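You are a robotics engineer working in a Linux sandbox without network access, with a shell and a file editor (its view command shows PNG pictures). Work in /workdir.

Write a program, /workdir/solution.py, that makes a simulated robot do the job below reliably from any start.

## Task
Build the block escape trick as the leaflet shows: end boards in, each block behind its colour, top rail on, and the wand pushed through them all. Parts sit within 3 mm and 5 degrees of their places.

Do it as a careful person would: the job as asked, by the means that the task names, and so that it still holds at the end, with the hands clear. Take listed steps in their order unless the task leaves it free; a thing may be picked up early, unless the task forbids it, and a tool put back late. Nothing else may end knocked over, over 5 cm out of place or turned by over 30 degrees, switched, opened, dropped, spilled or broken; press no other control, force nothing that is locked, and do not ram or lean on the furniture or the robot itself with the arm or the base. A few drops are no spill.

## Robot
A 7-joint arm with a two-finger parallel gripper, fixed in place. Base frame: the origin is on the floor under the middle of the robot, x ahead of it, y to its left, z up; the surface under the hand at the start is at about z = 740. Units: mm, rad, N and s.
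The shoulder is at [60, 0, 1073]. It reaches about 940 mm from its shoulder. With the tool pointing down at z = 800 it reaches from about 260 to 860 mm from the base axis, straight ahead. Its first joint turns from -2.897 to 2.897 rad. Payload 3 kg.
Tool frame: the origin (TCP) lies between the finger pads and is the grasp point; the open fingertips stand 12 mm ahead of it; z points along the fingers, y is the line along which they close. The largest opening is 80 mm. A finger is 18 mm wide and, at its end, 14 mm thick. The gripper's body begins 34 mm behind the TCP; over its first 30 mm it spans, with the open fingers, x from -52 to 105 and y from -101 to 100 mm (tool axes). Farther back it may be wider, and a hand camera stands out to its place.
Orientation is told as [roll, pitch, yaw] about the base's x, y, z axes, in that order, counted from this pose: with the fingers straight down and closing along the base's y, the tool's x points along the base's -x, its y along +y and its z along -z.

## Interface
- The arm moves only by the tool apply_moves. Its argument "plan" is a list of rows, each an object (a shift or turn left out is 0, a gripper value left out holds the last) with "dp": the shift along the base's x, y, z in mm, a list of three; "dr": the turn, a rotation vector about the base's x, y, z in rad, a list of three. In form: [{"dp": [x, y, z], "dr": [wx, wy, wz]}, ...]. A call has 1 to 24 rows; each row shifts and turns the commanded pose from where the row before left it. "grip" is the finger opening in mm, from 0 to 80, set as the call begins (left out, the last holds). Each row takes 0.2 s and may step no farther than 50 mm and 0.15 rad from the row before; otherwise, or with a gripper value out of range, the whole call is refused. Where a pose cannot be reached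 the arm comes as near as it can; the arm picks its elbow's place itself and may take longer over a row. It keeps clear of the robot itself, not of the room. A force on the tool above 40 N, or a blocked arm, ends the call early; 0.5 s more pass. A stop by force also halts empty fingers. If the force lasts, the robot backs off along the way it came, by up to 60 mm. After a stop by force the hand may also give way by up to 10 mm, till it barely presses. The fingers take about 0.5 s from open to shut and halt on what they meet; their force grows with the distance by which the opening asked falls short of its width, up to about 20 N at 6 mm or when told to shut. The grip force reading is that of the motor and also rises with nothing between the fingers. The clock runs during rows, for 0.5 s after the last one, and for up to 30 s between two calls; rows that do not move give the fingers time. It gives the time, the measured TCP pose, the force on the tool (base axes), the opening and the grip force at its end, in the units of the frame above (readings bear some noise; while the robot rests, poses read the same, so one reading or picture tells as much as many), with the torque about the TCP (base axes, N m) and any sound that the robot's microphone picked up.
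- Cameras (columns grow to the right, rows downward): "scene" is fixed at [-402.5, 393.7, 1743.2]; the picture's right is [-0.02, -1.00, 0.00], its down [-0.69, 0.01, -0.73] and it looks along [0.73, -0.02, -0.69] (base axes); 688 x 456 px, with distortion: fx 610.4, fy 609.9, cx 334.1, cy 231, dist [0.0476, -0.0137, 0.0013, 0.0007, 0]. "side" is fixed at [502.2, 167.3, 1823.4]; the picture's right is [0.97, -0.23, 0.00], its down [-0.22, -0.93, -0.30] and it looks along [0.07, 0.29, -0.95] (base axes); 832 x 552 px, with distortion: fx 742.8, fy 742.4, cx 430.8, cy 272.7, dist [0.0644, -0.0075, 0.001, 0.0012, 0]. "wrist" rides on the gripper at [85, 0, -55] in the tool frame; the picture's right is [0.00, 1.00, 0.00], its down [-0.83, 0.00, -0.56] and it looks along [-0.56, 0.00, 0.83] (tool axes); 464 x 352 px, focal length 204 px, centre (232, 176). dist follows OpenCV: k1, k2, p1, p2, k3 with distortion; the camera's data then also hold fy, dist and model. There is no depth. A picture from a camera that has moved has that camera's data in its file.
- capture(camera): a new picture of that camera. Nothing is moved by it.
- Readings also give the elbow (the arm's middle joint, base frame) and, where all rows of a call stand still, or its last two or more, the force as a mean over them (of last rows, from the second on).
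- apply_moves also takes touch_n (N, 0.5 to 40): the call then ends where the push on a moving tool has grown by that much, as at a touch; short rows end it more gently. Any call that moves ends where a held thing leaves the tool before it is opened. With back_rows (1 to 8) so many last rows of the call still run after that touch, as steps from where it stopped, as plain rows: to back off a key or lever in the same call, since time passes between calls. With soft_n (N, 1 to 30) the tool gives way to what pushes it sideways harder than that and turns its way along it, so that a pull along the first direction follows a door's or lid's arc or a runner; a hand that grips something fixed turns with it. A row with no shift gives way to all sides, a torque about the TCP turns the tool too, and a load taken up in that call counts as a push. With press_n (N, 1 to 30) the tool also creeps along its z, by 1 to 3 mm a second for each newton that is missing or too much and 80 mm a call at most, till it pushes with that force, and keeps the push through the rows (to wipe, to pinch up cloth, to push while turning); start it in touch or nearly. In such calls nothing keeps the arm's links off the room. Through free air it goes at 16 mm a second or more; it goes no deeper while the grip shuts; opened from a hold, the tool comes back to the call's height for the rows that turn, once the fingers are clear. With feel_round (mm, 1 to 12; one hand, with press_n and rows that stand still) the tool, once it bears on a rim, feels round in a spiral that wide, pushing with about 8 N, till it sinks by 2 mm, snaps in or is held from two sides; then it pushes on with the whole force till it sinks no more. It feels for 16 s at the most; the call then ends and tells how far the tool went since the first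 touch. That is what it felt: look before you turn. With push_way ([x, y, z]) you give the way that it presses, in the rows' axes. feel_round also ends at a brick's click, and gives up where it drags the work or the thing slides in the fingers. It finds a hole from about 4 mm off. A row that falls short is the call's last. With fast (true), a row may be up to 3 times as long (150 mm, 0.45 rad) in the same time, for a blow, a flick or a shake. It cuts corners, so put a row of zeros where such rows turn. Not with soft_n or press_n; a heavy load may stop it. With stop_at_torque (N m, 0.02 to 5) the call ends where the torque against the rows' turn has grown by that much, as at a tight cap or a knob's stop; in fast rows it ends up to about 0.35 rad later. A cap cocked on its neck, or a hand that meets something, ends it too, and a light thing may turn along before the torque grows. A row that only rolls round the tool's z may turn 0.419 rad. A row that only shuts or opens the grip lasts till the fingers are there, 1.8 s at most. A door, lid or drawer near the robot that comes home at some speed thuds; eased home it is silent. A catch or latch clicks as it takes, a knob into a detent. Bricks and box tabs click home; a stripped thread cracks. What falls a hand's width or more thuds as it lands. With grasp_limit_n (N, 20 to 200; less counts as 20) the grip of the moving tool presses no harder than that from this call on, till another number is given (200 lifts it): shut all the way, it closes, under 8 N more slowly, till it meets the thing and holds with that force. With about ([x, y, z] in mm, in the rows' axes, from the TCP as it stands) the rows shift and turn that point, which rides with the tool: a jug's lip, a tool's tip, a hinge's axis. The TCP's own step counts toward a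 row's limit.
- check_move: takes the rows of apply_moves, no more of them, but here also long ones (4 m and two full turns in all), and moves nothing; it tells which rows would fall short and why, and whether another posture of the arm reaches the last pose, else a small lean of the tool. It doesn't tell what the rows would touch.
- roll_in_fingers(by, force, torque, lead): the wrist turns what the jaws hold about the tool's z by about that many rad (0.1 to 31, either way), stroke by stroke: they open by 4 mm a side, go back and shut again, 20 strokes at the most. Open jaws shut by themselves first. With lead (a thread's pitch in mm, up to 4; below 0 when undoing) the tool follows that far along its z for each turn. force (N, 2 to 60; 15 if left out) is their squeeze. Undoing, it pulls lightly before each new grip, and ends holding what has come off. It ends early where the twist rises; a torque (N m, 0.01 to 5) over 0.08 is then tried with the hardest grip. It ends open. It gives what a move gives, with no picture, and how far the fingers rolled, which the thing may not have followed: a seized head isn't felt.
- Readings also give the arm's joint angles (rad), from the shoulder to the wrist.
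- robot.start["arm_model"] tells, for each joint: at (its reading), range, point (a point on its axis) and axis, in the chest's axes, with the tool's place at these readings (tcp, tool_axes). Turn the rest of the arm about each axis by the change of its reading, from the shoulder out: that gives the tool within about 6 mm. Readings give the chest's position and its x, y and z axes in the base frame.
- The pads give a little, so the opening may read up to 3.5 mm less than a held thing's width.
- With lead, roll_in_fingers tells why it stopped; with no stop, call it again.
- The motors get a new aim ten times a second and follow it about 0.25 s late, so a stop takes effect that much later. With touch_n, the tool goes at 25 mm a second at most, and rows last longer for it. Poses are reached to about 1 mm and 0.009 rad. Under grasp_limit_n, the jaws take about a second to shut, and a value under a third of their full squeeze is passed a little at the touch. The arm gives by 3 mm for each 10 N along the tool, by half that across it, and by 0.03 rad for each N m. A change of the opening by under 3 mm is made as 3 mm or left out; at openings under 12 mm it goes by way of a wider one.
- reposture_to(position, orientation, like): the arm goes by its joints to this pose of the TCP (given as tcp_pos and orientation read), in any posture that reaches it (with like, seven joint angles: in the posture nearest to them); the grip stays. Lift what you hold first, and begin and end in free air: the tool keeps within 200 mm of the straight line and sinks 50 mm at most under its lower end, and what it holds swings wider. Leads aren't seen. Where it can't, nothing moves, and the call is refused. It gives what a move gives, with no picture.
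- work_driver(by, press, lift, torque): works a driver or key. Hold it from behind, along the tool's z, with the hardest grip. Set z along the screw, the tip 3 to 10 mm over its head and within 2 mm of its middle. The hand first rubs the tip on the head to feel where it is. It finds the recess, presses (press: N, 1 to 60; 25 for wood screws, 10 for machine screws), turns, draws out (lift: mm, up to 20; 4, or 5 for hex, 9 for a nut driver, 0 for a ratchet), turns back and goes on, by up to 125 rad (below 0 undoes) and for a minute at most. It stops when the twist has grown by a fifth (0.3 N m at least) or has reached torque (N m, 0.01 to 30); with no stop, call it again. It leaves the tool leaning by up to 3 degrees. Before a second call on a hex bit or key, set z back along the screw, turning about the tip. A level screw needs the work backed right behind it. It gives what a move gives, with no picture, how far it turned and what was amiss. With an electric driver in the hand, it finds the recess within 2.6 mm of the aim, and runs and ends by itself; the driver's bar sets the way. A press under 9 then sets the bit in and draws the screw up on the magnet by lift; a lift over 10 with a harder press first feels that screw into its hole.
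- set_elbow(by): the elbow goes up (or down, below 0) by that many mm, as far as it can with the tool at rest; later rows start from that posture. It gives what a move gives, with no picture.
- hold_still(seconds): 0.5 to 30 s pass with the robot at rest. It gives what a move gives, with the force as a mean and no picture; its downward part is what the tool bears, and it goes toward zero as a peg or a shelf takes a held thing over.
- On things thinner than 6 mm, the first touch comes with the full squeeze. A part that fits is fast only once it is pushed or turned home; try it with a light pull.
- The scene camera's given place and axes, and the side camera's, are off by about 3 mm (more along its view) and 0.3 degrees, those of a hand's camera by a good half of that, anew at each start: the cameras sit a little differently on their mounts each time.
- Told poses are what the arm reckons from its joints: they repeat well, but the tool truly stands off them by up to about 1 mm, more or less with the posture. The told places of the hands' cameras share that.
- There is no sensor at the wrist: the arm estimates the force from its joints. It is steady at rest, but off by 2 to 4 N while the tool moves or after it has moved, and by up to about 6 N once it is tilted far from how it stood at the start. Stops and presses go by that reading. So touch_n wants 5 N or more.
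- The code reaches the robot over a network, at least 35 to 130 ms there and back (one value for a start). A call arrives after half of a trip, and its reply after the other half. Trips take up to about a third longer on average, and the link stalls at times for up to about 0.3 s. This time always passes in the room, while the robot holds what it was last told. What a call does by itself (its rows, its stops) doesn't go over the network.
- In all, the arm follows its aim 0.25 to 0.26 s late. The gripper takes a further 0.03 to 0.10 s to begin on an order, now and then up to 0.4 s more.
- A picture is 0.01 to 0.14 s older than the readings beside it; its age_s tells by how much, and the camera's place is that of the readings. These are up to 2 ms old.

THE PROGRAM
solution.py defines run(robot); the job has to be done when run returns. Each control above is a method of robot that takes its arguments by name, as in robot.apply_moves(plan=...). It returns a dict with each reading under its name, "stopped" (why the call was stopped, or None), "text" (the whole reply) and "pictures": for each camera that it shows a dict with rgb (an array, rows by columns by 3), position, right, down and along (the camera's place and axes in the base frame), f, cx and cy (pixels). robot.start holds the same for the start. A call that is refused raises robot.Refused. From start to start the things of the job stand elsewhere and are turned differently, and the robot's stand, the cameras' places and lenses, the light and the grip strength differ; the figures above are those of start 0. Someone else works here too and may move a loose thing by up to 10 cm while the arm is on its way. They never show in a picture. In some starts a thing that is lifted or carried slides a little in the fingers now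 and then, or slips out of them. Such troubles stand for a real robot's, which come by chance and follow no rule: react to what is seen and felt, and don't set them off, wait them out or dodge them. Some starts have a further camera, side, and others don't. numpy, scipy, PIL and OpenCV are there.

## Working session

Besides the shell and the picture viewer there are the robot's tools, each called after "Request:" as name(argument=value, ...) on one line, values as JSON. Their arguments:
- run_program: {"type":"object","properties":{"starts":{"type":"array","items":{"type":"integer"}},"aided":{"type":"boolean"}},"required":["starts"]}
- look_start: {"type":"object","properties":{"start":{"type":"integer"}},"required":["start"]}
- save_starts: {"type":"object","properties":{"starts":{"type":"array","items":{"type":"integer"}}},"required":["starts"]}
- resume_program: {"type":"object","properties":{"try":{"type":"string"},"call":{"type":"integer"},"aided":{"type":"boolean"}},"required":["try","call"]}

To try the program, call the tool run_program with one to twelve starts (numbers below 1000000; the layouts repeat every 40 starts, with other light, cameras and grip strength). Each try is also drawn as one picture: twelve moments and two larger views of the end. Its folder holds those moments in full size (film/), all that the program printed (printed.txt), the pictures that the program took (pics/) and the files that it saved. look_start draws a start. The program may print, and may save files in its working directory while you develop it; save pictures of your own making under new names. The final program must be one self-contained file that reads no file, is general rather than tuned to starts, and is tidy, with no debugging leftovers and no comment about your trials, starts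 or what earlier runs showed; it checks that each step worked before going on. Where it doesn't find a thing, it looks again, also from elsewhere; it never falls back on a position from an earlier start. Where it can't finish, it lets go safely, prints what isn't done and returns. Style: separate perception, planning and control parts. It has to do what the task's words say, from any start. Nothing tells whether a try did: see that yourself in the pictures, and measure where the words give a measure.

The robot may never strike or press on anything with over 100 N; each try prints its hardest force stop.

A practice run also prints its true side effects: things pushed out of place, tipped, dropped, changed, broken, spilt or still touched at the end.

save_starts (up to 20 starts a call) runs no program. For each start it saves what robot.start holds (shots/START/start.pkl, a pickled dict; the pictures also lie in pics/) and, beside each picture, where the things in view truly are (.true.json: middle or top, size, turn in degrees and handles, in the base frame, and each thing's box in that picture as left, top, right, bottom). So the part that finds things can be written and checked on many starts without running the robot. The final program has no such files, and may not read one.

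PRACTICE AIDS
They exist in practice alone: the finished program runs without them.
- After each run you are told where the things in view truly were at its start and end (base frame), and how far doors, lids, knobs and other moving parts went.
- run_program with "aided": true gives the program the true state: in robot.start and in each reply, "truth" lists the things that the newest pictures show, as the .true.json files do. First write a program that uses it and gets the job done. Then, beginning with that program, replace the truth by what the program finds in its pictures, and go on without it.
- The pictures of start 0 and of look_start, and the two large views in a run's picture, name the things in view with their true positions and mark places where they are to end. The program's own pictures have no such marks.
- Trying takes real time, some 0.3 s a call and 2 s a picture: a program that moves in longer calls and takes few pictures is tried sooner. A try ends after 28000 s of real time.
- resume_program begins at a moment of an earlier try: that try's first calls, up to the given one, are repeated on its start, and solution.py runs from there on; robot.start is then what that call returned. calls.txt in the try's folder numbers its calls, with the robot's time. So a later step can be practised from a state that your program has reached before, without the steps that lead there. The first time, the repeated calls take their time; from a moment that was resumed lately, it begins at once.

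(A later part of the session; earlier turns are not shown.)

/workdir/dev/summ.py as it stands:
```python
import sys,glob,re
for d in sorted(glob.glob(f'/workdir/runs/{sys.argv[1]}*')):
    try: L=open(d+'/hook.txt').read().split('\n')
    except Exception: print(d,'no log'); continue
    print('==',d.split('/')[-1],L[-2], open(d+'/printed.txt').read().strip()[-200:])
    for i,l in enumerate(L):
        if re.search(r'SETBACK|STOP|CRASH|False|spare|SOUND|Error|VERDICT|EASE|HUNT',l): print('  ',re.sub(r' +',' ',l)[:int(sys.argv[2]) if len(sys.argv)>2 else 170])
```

View /workdir/v/m.png

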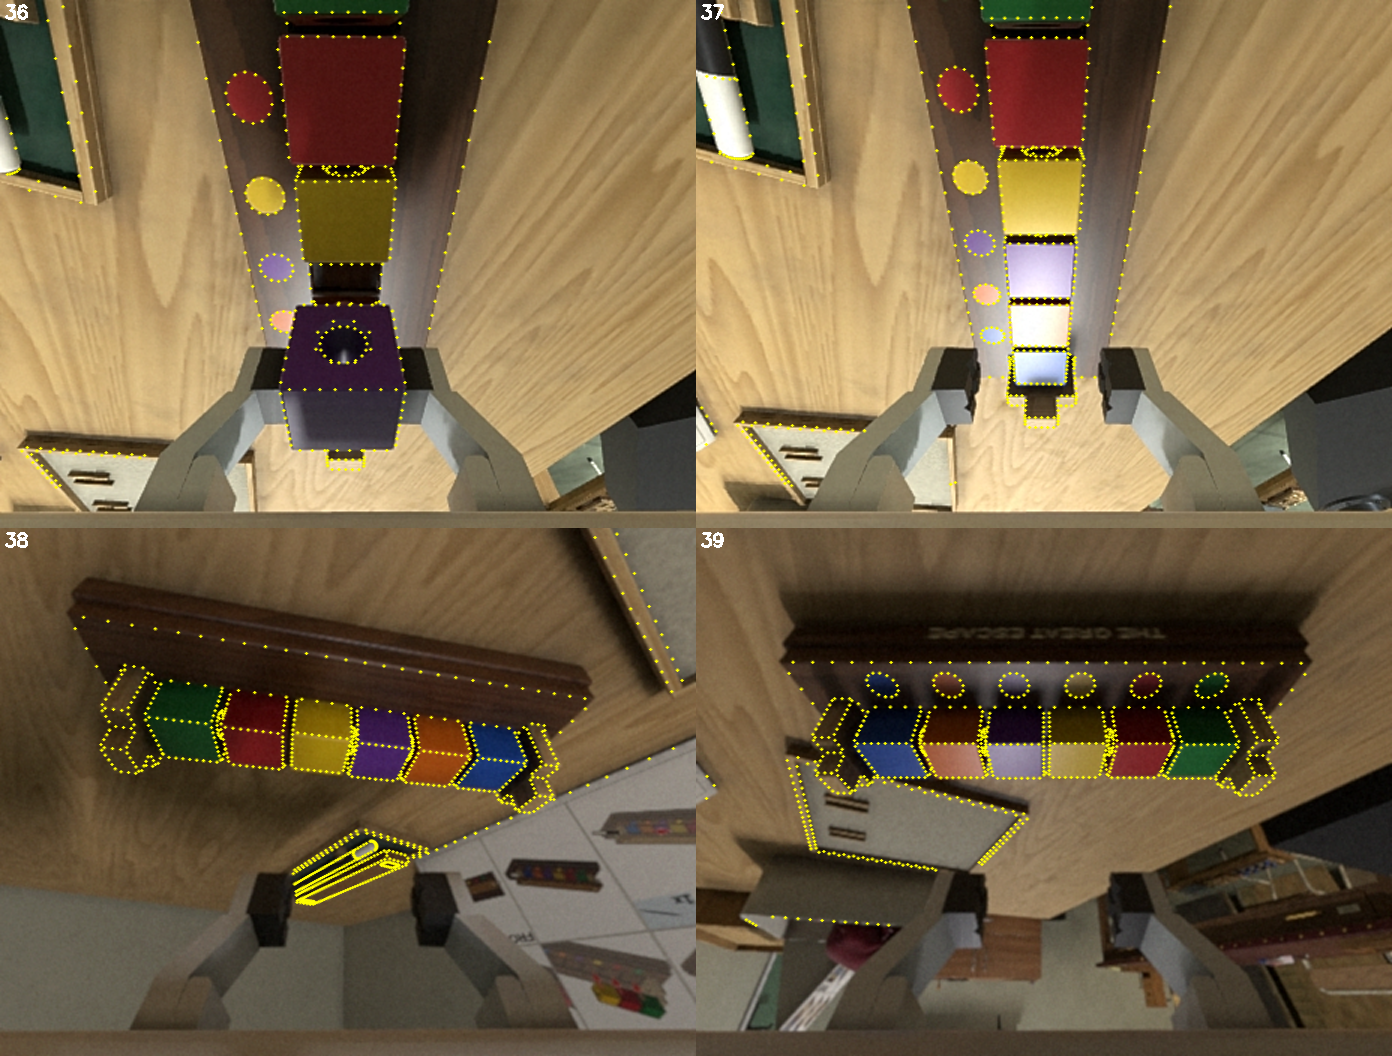

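Request:
run_program(starts=[89,85,88,90,92,93,94,95], aided=true)

```text
start 89: the program ran to its end; ended at 454 s after 270 calls; force stops 0; side effects: none; picture: runs/018_start89/film.png
truly, at the start (base frame, mm): weighted plinth middle [444.0, 411.0, 755.0], turned -47.0 degrees; green block middle [219.0, 727.0, 762.0], turned -45.0 degrees; red block middle [228.0, 635.0, 762.0], turned -34.0 degrees; yellow block middle [169.0, 769.0, 762.0], turned -124.0 degrees; purple block middle [127.0, 720.0, 762.0], turned -40.0 degrees; orange block middle [266.0, 666.0, 762.0], turned 44.0 degrees; blue block middle [178.0, 678.0, 762.0], turned 50.0 degrees; end board middle [232.0, 804.0, 774.0], turned -40.0 degrees; end board middle [293.0, 752.0, 774.0], turned -40.0 degrees; top rail middle [699.0, 427.0, 762.0], turned -44.0 degrees; black wand middle [664.0, 391.0, 762.0], turned -44.0 degrees
truly, at the end (base frame, mm): weighted plinth middle [444.0, 411.0, 755.0], turned -46.0 degrees; green block middle [382.0, 477.0, 781.0], turned -46.0 degrees; red block middle [407.0, 450.0, 781.0], turned -46.0 degrees; yellow block middle [432.0, 424.0, 781.0], turned 133.0 degrees; purple block middle [457.0, 398.0, 781.0], turned -47.0 degrees; orange block middle [481.0, 372.0, 781.0], turned -46.0 degrees; blue block middle [506.0, 346.0, 781.0], turned -46.0 degrees; end board middle [363.0, 497.0, 786.0], turned -46.0 degrees; end board middle [525.0, 326.0, 786.0], turned -46.0 degrees; top rail middle [443.0, 412.0, 807.0], turned -46.0 degrees; black wand middle [444.0, 411.0, 780.0], turned -46.0 degrees; block tray middle [220.0, 728.0, 746.0], turned -40.0 degrees; block escape leaflet middle [589.0, 751.0, 873.0],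 turned -45.0 degrees; wand tray middle [684.0, 411.0, 751.0], turned -44.0 degrees

start 85: the program ran to its end; ended at 388 s after 222 calls; force stops 0; side effects: none; picture: runs/018_start85/film.png
truly, at the start (base frame, mm): weighted plinth middle [539.0, 54.0, 755.0], turned 91.0 degrees; green block middle [630.0, 366.0, 762.0], turned 142.0 degrees; red block middle [571.0, 312.0, 762.0], turned -87.0 degrees; yellow block middle [641.0, 441.0, 762.0], turned -177.0 degrees; purple block middle [577.0, 444.0, 762.0], turned -93.0 degrees; orange block middle [635.0, 310.0, 762.0], turned -3.0 degrees; blue block middle [574.0, 378.0, 762.0], turned -3.0 degrees; end board middle [707.0, 413.0, 774.0], turned -93.0 degrees; end board middle [703.0, 333.0, 774.0], turned -93.0 degrees; top rail middle [745.0, -167.0, 762.0], turned -89.0 degrees; black wand middle [695.0, -168.0, 762.0], turned -89.0 degrees; wand tray middle [723.0, -168.0, 751.0], turned -89.0 degrees
truly, at the end (base frame, mm): weighted plinth middle [539.0, 54.0, 755.0], turned 91.0 degrees; green block middle [540.0, -36.0, 781.0], turned 91.0 degrees; red block middle [539.0, 0.0, 781.0], turned -89.0 degrees; yellow block middle [539.0, 36.0, 781.0], turned 91.0 degrees; purple block middle [538.0, 72.0, 781.0], turned -89.0 degrees; orange block middle [538.0, 108.0, 781.0], turned -89.0 degrees; blue block middle [537.0, 144.0, 781.0], turned -89.0 degrees; end board middle [537.0, 171.0, 786.0], turned -89.0 degrees; end board middle [540.0, -64.0, 786.0], turned -90.0 degrees; top rail middle [539.0, 54.0, 807.0], turned -89.0 degrees; black wand middle [538.0, 55.0, 780.0], turned -89.0 degrees; block tray middle [640.0, 375.0, 746.0], turned -93.0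 degrees; block escape leaflet middle [895.0, 130.0, 873.0], turned -90.0 degrees; wand tray middle [723.0, -168.0, 751.0], turned -89.0 degrees; red t-shirt middle [644.0, 626.0, 790.0], its own corners (two of the hem, then the upper outer ends) [[601.0, 528.0, 746.0], [619.0, 560.0, 745.0], [684.0, 530.0, 774.0], [669.0, 530.0, 748.0]], the middle of its top edge [666.0, 684.0, 823.0], 12% lying open

start 88: the program ran to its end; ended at 366 s after 215 calls; force stops 0; side effects: none; picture: runs/018_start88/film.png
truly, at the start (base frame, mm): weighted plinth middle [603.0, -118.0, 755.0], turned -164.0 degrees; green block middle [604.0, 166.0, 762.0], turned -99.0 degrees; red block middle [536.0, 105.0, 762.0], turned -88.0 degrees; yellow block middle [609.0, 232.0, 762.0], turned -178.0 degrees; purple block middle [545.0, 236.0, 762.0], turned -94.0 degrees; orange block middle [599.0, 100.0, 762.0], turned -4.0 degrees; blue block middle [555.0, 190.0, 762.0], turned 178.0 degrees; end board middle [674.0, 201.0, 774.0], turned -94.0 degrees; end board middle [668.0, 121.0, 774.0], turned -94.0 degrees; top rail middle [742.0, -390.0, 762.0], turned -90.0 degrees; black wand middle [692.0, -390.0, 762.0], turned -90.0 degrees; block tray middle [606.0, 166.0, 746.0], turned -94.0 degrees; red t-shirt middle [644.0, 427.0, 790.0], its own corners (two of the hem, then the upper outer ends) [[601.0, 328.0, 746.0], [619.0, 360.0, 745.0], [684.0, 330.0, 774.0], [669.0, 330.0, 748.0]], the middle of its top edge [666.0, 485.0, 823.0], 12% lying open; washing basket middle [650.0, 430.0, 782.0], turned -180.0 degrees
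truly, at the end (base frame, mm): weighted plinth middle [602.0, -118.0, 755.0], turned -164.0 degrees; green block middle [689.0, -94.0, 781.0], turned -165.0 degrees; red block middle [654.0, -104.0, 781.0], turned -164.0 degrees; yellow block middle [620.0, -113.0, 781.0], turned -164.0 degrees; purple block middle [585.0, -122.0, 781.0], turned -165.0 degrees; orange block middle [549.0, -132.0, 781.0], turned 16.0 degrees; blue block middle [515.0, -142.0, 781.0], turned -165.0 degrees; end board middle [489.0, -149.0, 786.0], turned -164.0 degrees; end board middle [716.0, -86.0, 786.0], turned -164.0 degrees; top rail middle [602.0, -117.0, 807.0], turned 16.0 degrees; black wand middle [603.0, -117.0, 780.0], turned -165.0 degrees; block escape leaflet middle [895.0, -70.0, 873.0], turned -90.0 degrees; block tray middle [606.0, 166.0, 746.0], turned -94.0 degrees; wand tray middle [720.0, -390.0, 751.0], turned -90.0 degrees

start 90: the program ran to its end; ended at 760 s after 419 calls; force stops 0; side effects: none; picture: runs/018_start90/film.png
truly, at the start (base frame, mm): weighted plinth middle [490.0, 527.0, 755.0], turned -160.0 degrees; green block middle [329.0, 698.0, 762.0], turned -52.0 degrees; red block middle [327.0, 606.0, 762.0], turned -41.0 degrees; yellow block middle [283.0, 746.0, 762.0], turned -131.0 degrees; purple block middle [237.0, 703.0, 762.0], turned -47.0 degrees; orange block middle [374.0, 650.0, 762.0], turned 43.0 degrees; blue block middle [282.0, 654.0, 762.0], turned 43.0 degrees; end board middle [350.0, 773.0, 774.0], turned -47.0 degrees; end board middle [405.0, 715.0, 774.0], turned -47.0 degrees; top rail middle [787.0, 397.0, 762.0], turned -47.0 degrees; black wand middle [751.0, 363.0, 762.0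], turned -47.0 degrees
truly, at the end (base frame, mm): weighted plinth middle [490.0, 528.0, 755.0], turned -160.0 degrees; green block middle [574.0, 559.0, 781.0], turned -160.0 degrees; red block middle [541.0, 547.0, 781.0], turned 20.0 degrees; yellow block middle [508.0, 535.0, 781.0], turned -160.0 degrees; purple block middle [473.0, 522.0, 781.0], turned 20.0 degrees; orange block middle [440.0, 510.0, 781.0], turned 20.0 degrees; blue block middle [406.0, 497.0, 781.0], turned 20.0 degrees; end board middle [380.0, 488.0, 786.0], turned -160.0 degrees; end board middle [601.0, 568.0, 786.0], turned 20.0 degrees; top rail middle [490.0, 528.0, 807.0], turned -160.0 degrees; black wand middle [490.0, 528.0, 780.0], turned 20.0 degrees; block escape leaflet middle [693.0, 715.0, 873.0], turned -45.0 degrees; wand tray middle [771.0, 382.0, 751.0], turned -47.0 degrees; block tray middle [330.0, 699.0, 746.0], turned -47.0 degrees

start 92: the program ran to its end; ended at 418 s after 227 calls; force stops 0; side effects: none; picture: runs/018_start92/film.png
truly, at the start (base frame, mm): weighted plinth middle [619.0, 261.0, 755.0], turned -46.0 degrees; green block middle [359.0, 578.0, 762.0], turned -41.0 degrees; red block middle [374.0, 488.0, 762.0], turned -30.0 degrees; yellow block middle [305.0, 617.0, 762.0], turned -120.0 degrees; purple block middle [267.0, 566.0, 762.0], turned -36.0 degrees; orange block middle [412.0, 539.0, 762.0], turned 54.0 degrees; blue block middle [321.0, 527.0, 762.0], turned 54.0 degrees; end board middle [366.0, 656.0, 774.0], turned -36.0 degrees; end board middle [430.0, 609.0, 774.0], turned -36.0 degrees; top rail middle [824.0, 288.0, 762.0], turned -42.0 degrees; black wand middle [790.0, 251.0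, 762.0], turned -42.0 degrees
truly, at the end (base frame, mm): weighted plinth middle [619.0, 261.0, 755.0], turned -46.0 degrees; green block middle [557.0, 326.0, 781.0], turned -47.0 degrees; red block middle [582.0, 300.0, 781.0], turned -46.0 degrees; yellow block middle [607.0, 274.0, 781.0], turned 134.0 degrees; purple block middle [631.0, 248.0, 781.0], turned -46.0 degrees; orange block middle [656.0, 222.0, 781.0], turned -46.0 degrees; blue block middle [681.0, 196.0, 781.0], turned -46.0 degrees; end board middle [538.0, 346.0, 786.0], turned -46.0 degrees; end board middle [700.0, 176.0, 786.0], turned -46.0 degrees; top rail middle [618.0, 261.0, 807.0], turned -46.0 degrees; black wand middle [619.0, 260.0, 780.0], turned -46.0 degrees; wand tray middle [809.0, 272.0, 751.0], turned -42.0 degrees

start 93: the program ran to its end; ended at 334 s after 196 calls; force stops 0; side effects: none; picture: runs/018_start93/film.png
truly, at the start (base frame, mm): weighted plinth middle [388.0, 417.0, 755.0], turned -169.0 degrees; green block middle [274.0, 683.0, 762.0], turned -141.0 degrees; red block middle [294.0, 572.0, 762.0], turned -52.0 degrees; yellow block middle [231.0, 717.0, 762.0], turned -128.0 degrees; purple block middle [187.0, 671.0, 762.0], turned -44.0 degrees; orange block middle [326.0, 625.0, 762.0], turned 46.0 degrees; blue block middle [234.0, 625.0, 762.0], turned 46.0 degrees; end board middle [297.0, 747.0, 774.0], turned -44.0 degrees; end board middle [354.0, 691.0, 774.0], turned -44.0 degrees; top rail middle [757.0, 358.0, 762.0], turned -43.0 degrees; black wand middle [722.0, 321.0, 762.0], turned -43.0 degrees
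truly, at the end (base frame, mm): weighted plinth middle [388.0, 417.0, 755.0], turned -169.0 degrees; green block middle [476.0, 434.0, 781.0], turned -169.0 degrees; red block middle [441.0, 428.0, 781.0], turned 11.0 degrees; yellow block middle [406.0, 421.0, 781.0], turned -169.0 degrees; purple block middle [371.0, 414.0, 781.0], turned 11.0 degrees; orange block middle [335.0, 407.0, 781.0], turned 11.0 degrees; blue block middle [300.0, 400.0, 781.0], turned 11.0 degrees; end board middle [503.0, 440.0, 786.0], turned 11.0 degrees; end board middle [273.0, 395.0, 786.0], turned 11.0 degrees; top rail middle [388.0, 418.0, 807.0], turned 11.0 degrees; black wand middle [388.0, 418.0, 780.0], turned 11.0 degrees; block tray middle [280.0, 672.0, 746.0], turned -44.0 degrees

start 94: the program ran to its end; ended at 573 s after 336 calls; force stops 0; side effects: none; picture: runs/018_start94/film.png
truly, at the start (base frame, mm): weighted plinth middle [564.0, -81.0, 755.0], turned 5.0 degrees; green block middle [628.0, 173.0, 762.0], turned -99.0 degrees; red block middle [560.0, 111.0, 762.0], turned -88.0 degrees; yellow block middle [632.0, 239.0, 762.0], turned -178.0 degrees; purple block middle [568.0, 243.0, 762.0], turned -94.0 degrees; orange block middle [624.0, 107.0, 762.0], turned -4.0 degrees; blue block middle [564.0, 177.0, 762.0], turned -4.0 degrees; end board middle [697.0, 209.0, 774.0], turned -94.0 degrees; end board middle [692.0, 129.0, 774.0], turned -94.0 degrees; top rail middle [742.0, -390.0, 762.0], turned -90.0 degrees; black wand middle [692.0, -390.0, 762.0], turned -90.0 degrees; block tray middle [630.0, 173.0, 746.0], turned -94.0 degrees
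truly, at the end (base frame, mm): weighted plinth middle [562.0, -82.0, 755.0], turned 5.0 degrees; green block middle [472.0, -90.0, 781.0], turned 6.0 degrees; red block middle [508.0, -87.0, 781.0], turned -175.0 degrees; yellow block middle [544.0, -83.0, 781.0], turned -175.0 degrees; purple block middle [580.0, -80.0, 781.0], turned -174.0 degrees; orange block middle [616.0, -76.0, 781.0], turned 6.0 degrees; blue block middle [651.0, -73.0, 781.0], turned 6.0 degrees; end board middle [679.0, -70.0, 786.0], turned -174.0 degrees; end board middle [445.0, -93.0, 786.0], turned -175.0 degrees; top rail middle [561.0, -82.0, 807.0], turned 6.0 degrees; black wand middle [562.0, -81.0, 780.0], turned 6.0 degrees; block escape leaflet middle [897.0, -96.0, 873.0], turned -90.0 degrees; block tray middle [630.0, 173.0, 746.0], turned -93.0 degrees; wand tray middle [720.0, -390.0, 751.0], turned -90.0 degrees

start 95: the program ran to its end; ended at 325 s after 197 calls; force stops 0; side effects: none; picture: runs/018_start95/film.png
truly, at the start (base frame, mm): weighted plinth middle [477.0, 423.0, 755.0], turned 157.0 degrees; green block middle [327.0, 691.0, 762.0], turned -44.0 degrees; red block middle [339.0, 600.0, 762.0], turned -33.0 degrees; yellow block middle [276.0, 733.0, 762.0], turned -123.0 degrees; purple block middle [236.0, 683.0, 762.0], turned -39.0 degrees; orange block middle [364.0, 652.0, 762.0], turned 106.0 degrees; blue block middle [287.0, 641.0, 762.0], turned 51.0 degrees; end board middle [338.0, 769.0, 774.0], turned -39.0 degrees; end board middle [401.0, 719.0, 774.0], turned -39.0 degrees; top rail middle [799.0, 390.0, 762.0], turned -47.0 degrees; black wand middle [763.0, 355.0, 762.0], turned -47.0 degrees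; block tray middle [329.0, 693.0, 746.0], turned -39.0 degrees
truly, at the end (base frame, mm): weighted plinth middle [475.0, 420.0, 755.0], turned 156.0 degrees; green block middle [558.0, 383.0, 781.0], turned -24.0 degrees; red block middle [525.0, 398.0, 781.0], turned -24.0 degrees; yellow block middle [492.0, 413.0, 781.0], turned 156.0 degrees; purple block middle [236.0, 683.0, 762.0], turned -39.0 degrees; orange block middle [364.0, 652.0, 762.0], turned 106.0 degrees; blue block middle [288.0, 641.0, 762.0], turned 51.0 degrees; end board middle [583.0, 373.0, 786.0], turned -24.0 degrees; end board middle [368.0, 469.0, 786.0], turned -23.0 degrees; top rail middle [799.0, 390.0, 762.0], turned -47.0 degrees; black wand middle [763.0, 355.0, 762.0], turned -47.0 degrees; block tray middle [329.0, 693.0, 746.0], turned -39.0 degrees; red t-shirt middle [154.0, 898.0, 790.0], its own corners (two of the hem, then the upper outer ends) [[193.0, 798.0, 746.0], [184.0, 834.0, 745.0], [251.0, 858.0, 774.0], [240.0, 848.0, 748.0]], the middle of its top edge [128.0, 955.0, 823.0], 12% lying open; washing basket middle [156.0, 905.0, 782.0], turned -135.0 degrees; block escape leaflet middle [682.0, 725.0, 873.0], turned -45.0 degrees
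Not finished: the blue block could not be gripped. Not in place: blue block, orange block, purple block, top rail, wand.
```

```bash
cd /workdir && python3 dev/summ.py 018 130 | grep -v "SOUND\|SETBACK in move\|plinth False"
```

```text
== 018_start85 [387s c221 p51] cpu 43 
   [164s c90 p23] STOP stopped in row 1: the held thing left the tool; the commanded pose is now the measured one [] [628.4, 365.8, 8
   [166s c91 p23] HUNT green block
   [246s c142 p35] track purple block False [0. 0. 0.] [-0. -0. -0.] q-39/-0.28 err [-38.1 53.4 -0.4] -15.8 
   [246s c142 p35] SETBACK in approach : the purple block is not where it was 
   [246s c142 p35] HUNT purple block
   [387s c221 p51] VERDICT n 10 worst 1.4 black wand yaw 1 wand [1. 1. 0.]
== 018_start88 [365s c214 p46] cpu 36 
   [197s c113 p27] EASE [-2.5 0. -3.9] it sank and bears again, or is held from two sides; 
   [365s c214 p46] VERDICT n 10 worst 1.4 black wand yaw 1 wand [-1.2 -0.7 0. ]
== 018_start89 [452s c269 p60] cpu 53 
   [166s c91 p23] STOP stopped in row 4: the held thing left the tool; the commanded pose is now the measured one [] [183.5, 611.0, 8
   [166s c91 p23] HUNT red block
   [369s c231 p52] STOP stopped in row 3: the held thing left the tool; the commanded pose is now the measured one [] [706.0, 348.8, 
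   [370s c232 p52] HUNT wand
   [452s c269 p60] VERDICT n 10 worst 1.6 end board yaw 1 wand [-0. 0. 0.]
== 018_start90 [759s c418 p85] cpu 105 
   [50s c22 p10] locate end board False 
   [50s c22 p10] HUNT end board
   [83s c33 p13] STOP stopped in row 3: the held thing left the tool; the commanded pose is now the measured one [] [352.4, 772.4, 82
   [84s c34 p13] HUNT end board
   [120s c46 p15] HUNT end board
   [168s c56 p17] HUNT yellow block
   [207s c74 p21] INSERT r582 tw58 p35 ro-0 spare end [-0.1 0.1 0.2] [ 0. -0. -0.1] touch [-0.7, -0.3, 3.3]
   [230s c90 p24] INSERT r579 tw59 p0 ro-0 spare end [-0.5 -0.6 0.1] [-0.1 -0.1 0.2] None [-0.8, -1.3, 6.6]
   [253s c106 p27] INSERT r578 tw59 p1 ro-0 spare end [-0.7 -0.5 0.1] [ 0.1 -0. 0.1] None [-0.4, -1.9, 6.7]
   [276s c122 p30] INSERT r578 tw59 p0 ro-0 spare end [-0.5 -0.4 -0.3] [ 0.2 -0.3 -0. ] touch [-0.7, -0.6, 1.9]
   [298s c138 p33] INSERT r578 tw59 p0 ro-0 spare end [-0.7 -0.2 0.2] [-0.4 0.1 0. ] None [-0.9, -1.9, 5.5]
   [321s c154 p36] INSERT r578 tw59 p1 ro-0 spare end [-0.1 -0.5 0.4] [-0.3 0.2 0.1] None [1.2, -0.5, 5.6]
   [364s c173 p38] EASE [ -0.4 0. -10.5] 
   [376s c181 p40] SETBACK in seize : the end board could not be gripped felt [-2.9 -0.6 2.7] [-0.5 -0.5 0.2] [-1.2, 0.1, 1.6] gap 26
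   [387s c187 p41] SETBACK in seize : the end board could not be gripped felt [2.4 0.5 3.1] [-0.7 -0.5 0.3] [-0.4, -0.3, 1.6] gap 26.
   [394s c192 p42] SETBACK in seize : the end board could not be gripped felt [3.3 1. 2.6] [-0.4 -0.2 0.5] [-0.7, -0.3, 0.6] gap 26.4
   [402s c197 p43] SETBACK in seize : the end board could not be gripped felt [-1. 2. 2.2] [-0.5 -0.4 0.4] [-1.0, -1.7, 0.8] gap 58.5
   [411s c202 p44] SETBACK in seize : the end board could not be gripped felt [-3.2 -0.4 2.3] [-0.5 -0.5 0. ] [-0.5, -0.3, 0.2] gap 2
   [427s c208 p45] SETBACK in seize : the end board could not be gripped felt [ 0.1 -2.2 3.1] [-0.3 -0.7 0.3] [-0.4, 1.0, 2.1] gap 58
   [433s c213 p46] SETBACK in seize : the end board could not be gripped felt [ 0.8 -2.4 2.8] [-0.4 -0.6 0.5] [0.2, -0.1, 2.1] gap 58
   [439s c218 p47] SETBACK in seize : the end board could not be gripped felt [ 0.2 -3.2 2.9] [-0.5 -0.7 0.2] [-1.4, 0.2, 0.8] gap 58
   [450s c224 p48] SETBACK in seize : the end board could not be gripped felt [-0.5 2.3 3.2] [-0.6 -0.5 0.3] [-0.3, -0.7, 1.5] gap 58
   [456s c229 p49] SETBACK in seize : the end board could not be gripped felt [-0.8 2.6 2.7] [-0.5 -0.4 0.1] [-1.5, 0.2, 1.3] gap 58.
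   [465s c234 p50] SETBACK in seize : the end board could not be gripped felt [3.8 1.2 1.9] [-0.7 -0.4 0.2] [0.1, 0.5, 1.9] gap 26.4
   [472s c239 p51] SETBACK in seize : the end board could not be gripped felt [2.6 0.7 2.6] [-0.6 -0.6 0.2] [-0.2, 2.1, 1.9] gap 26.4
   [478s c244 p52] SETBACK in seize : the end board could not be gripped felt [2.5 1.2 2.6] [-0.4 -0.3 0.2] [-1.5, 0.5, 1.1] gap 26.4
   [489s c250 p53] SETBACK in seize : the end board could not be gripped felt [-3.2 -1. 2.9] [-0.7 -0.6 0.2] [-0.1, -1.0, 0.9] gap 26
   [491s c251 p53] STOP None ['out of reach, approached as far as the arm can: row 1'] [403.4, 712.9, 850.6] [-1.3, 0.1, 1.7] 26.4 [1
   [759s c418 p85] VERDICT n 10 worst 1.4 yellow block yaw 0 wand [0. 0. 0.]
== 018_start92 [417s c226 p52] cpu 49 
   [143s c74 p20] STOP stopped in row 3: the held thing left the tool; the commanded pose is now the measured one [] [373.9, 487.8, 8
   [145s c75 p20] HUNT red block
   [328s c189 p44] STOP stopped in row 10: the held thing left the tool; the commanded pose is now the measured one [] [562.8, 446.7,
   [328s c189 p44] HUNT wand
   [417s c226 p52] VERDICT n 10 worst 1.0 black wand yaw 1 wand [ 0.7 -0.7 0. ]
== 018_start93 [333s c195 p45] cpu 35 
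   [333s c195 p45] VERDICT n 10 worst 1.0 top rail yaw 0 wand [-0.2 -1. 0. ]
== 018_start94 [572s c335 p69] cpu 48 
   [120s c61 p17] SETBACK in seize : the yellow block could not be gripped felt [-0.2 0.4 -0.5] [-0. -0.3 -0.2] [-0.2, 0.3, 1.5] gap 
   [121s c63 p18] track yellow block False [-0. 0. 0.] [-0. 0. 0.] q-34/-0.30 err [-68.7 -0.2 0.2] 1.0 
   [121s c63 p18] SETBACK in approach : the yellow block is not where it was 
   [121s c63 p18] HUNT yellow block
   [305s c177 p41] EASE [-2.6 1. -2.6] 
   [329s c194 p45] INSERT r563 tw94 p0 ro0 spare end [-0.6 0.9 -0.4] [0.2 0. 1.1] None [-2.3, -0.1, 5.2]
   [411s c245 p54] STOP None ["out of reach, approached as far as the arm can: row 20 (row 20: the arm would meet the robot's body; s
   [414s c247 p54] STOP None ['out of reach, approached as far as the arm can: row 1'] [276.2, -110.9, 835.3] [1.5, -2.8, 0.4] 10.4 [
   [521s c308 p64] SETBACK in seize : the wand could not be gripped felt [ 0.3 0.6 -0.7] [ 0.3 0. -0.2] [-0.7, -1.4, 0.9] gap 25.6
   [522s c309 p64] STOP None ['out of reach, approached as far as the arm can: row 1'] [728.3, -64.6, 853.4] [-0.6, -1.4, 1.5] 26.0 [
   [532s c316 p65] SETBACK in seize : the wand could not be gripped felt [-0.3 -1. 0.3] [-0.1 0.2 -0. ] [-1.7, -0.5, 3.4] gap 26.0
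   [534s c317 p65] STOP None ['out of reach, approached as far as the arm can: row 1'] [715.7, -67.9, 857.4] [0.3, -0.7, 1.0] 26.0 [2
   [572s c335 p69] VERDICT n 10 worst 1.8 end board yaw 1 wand [0.1 1. 0. ]
== 018_start95 [325s c196 p43] cpu 32 Not finished: the blue block could not be gripped. Not in place: blue block, orange block, purple block, top rail, wand.
   [83s c36 p12] EASE [ -0.4 -1.1 -11.1] it sank and bears again, or is held from two sides; 
   [102s c51 p15] SETBACK in insert : the end board did not go in felt [ -0.5 0.4 -19. ] [0.1 0.2 0.1] [0.0, -0.2, -1.6] gap 10.8
   [196s c108 p26] EASE [-3.7 -4. -4.1] 
   [208s c116 p28] SETBACK in seize : the blue block could not be gripped felt [-3.7 2.5 3.7] [-0.5 -0.3 0.1] [2.6, -0.8, 0.9] gap 45
   [220s c122 p29] SETBACK in seize : the blue block could not be gripped felt [ 3.7 -2.9 3.3] [-0.6 -0.1 -0. ] [-0.2, -1.1, -0.6] ga
   [226s c127 p30] SETBACK in seize : the blue block could not be gripped felt [ 3.3 -3. 4.1] [-0.7 -0.2 -0.1] [0.0, -0.6, -1.2] gap 
   [232s c132 p31] SETBACK in seize : the blue block could not be gripped felt [ 4.6 -2.7 2.7] [-0.6 -0.4 0.3] [0.9, -0.6, -3.1] gap 
   [244s c138 p32] SETBACK in seize : the blue block could not be gripped felt [-3.7 2.3 5.1] [-0.5 -0.3 0.4] [0.6, -0.8, 0.3] gap 45
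   [250s c143 p33] SETBACK in seize : the blue block could not be gripped felt [-4.8 2. 3.1] [-0.6 -0.1 0.2] [2.2, -0.5, -1.0] gap 45
   [256s c148 p34] SETBACK in seize : the blue block could not be gripped felt [-3.4 2.8 3.9] [-0.5 -0.1 -0.1] [1.0, -0.7, -1.8] gap 
   [267s c154 p35] SETBACK in seize : the blue block could not be gripped felt [ 4.3 -2.4 3.6] [-0.6 -0.2 0.2] [1.0, -0.3, -1.0] gap 
   [274s c159 p36] SETBACK in seize : the blue block could not be gripped felt [ 2.2 -2.5 4.7] [-0.4 -0.4 0.1] [1.2, -1.1, -1.2] gap 
   [280s c165 p37] SETBACK in seize : the blue block could not be gripped felt [ 3.1 -2.7 4.2] [-0.6 -0.4 0. ] [-1.1, -0.6, -0.5] gap
   [287s c170 p38] SETBACK in seize : the blue block could not be gripped felt [ 4.6 -2.5 3.3] [-0.5 -0.2 0.1] [0.6, -1.9, -0.3] gap 
   [298s c176 p39] SETBACK in seize : the blue block could not be gripped felt [-3.6 3. 4.9] [-0.6 -0.3 0. ] [-0.1, -1.1, -0.1] gap 4
   [305s c181 p40] SETBACK in seize : the blue block could not be gripped felt [-4.6 2.4 3.4] [-0.6 -0.2 0. ] [1.1, -1.2, -1.3] gap 4
   [312s c186 p41] SETBACK in seize : the blue block could not be gripped felt [-2.5 3.1 4.8] [-0.5 -0.2 0. ] [0.6, -0.8, -0.3] gap 4
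   [319s c191 p42] SETBACK in seize : the blue block could not be gripped felt [-4.7 2.5 2. ] [-0.7 -0.2 0.1] [1.6, -1.2, -1.8] gap 4
   [325s c196 p43] SETBACK in seize : the blue block could not be gripped felt [-3.8 2.7 3.4] [-0.6 -0.3 0. ] [0.8, -1.0, -0.2] gap 4
   [325s c196 p43] VERDICT n 10 worst 339.5 purple block yaw 75 wand [-289.5 -57.8 -18. ]
```

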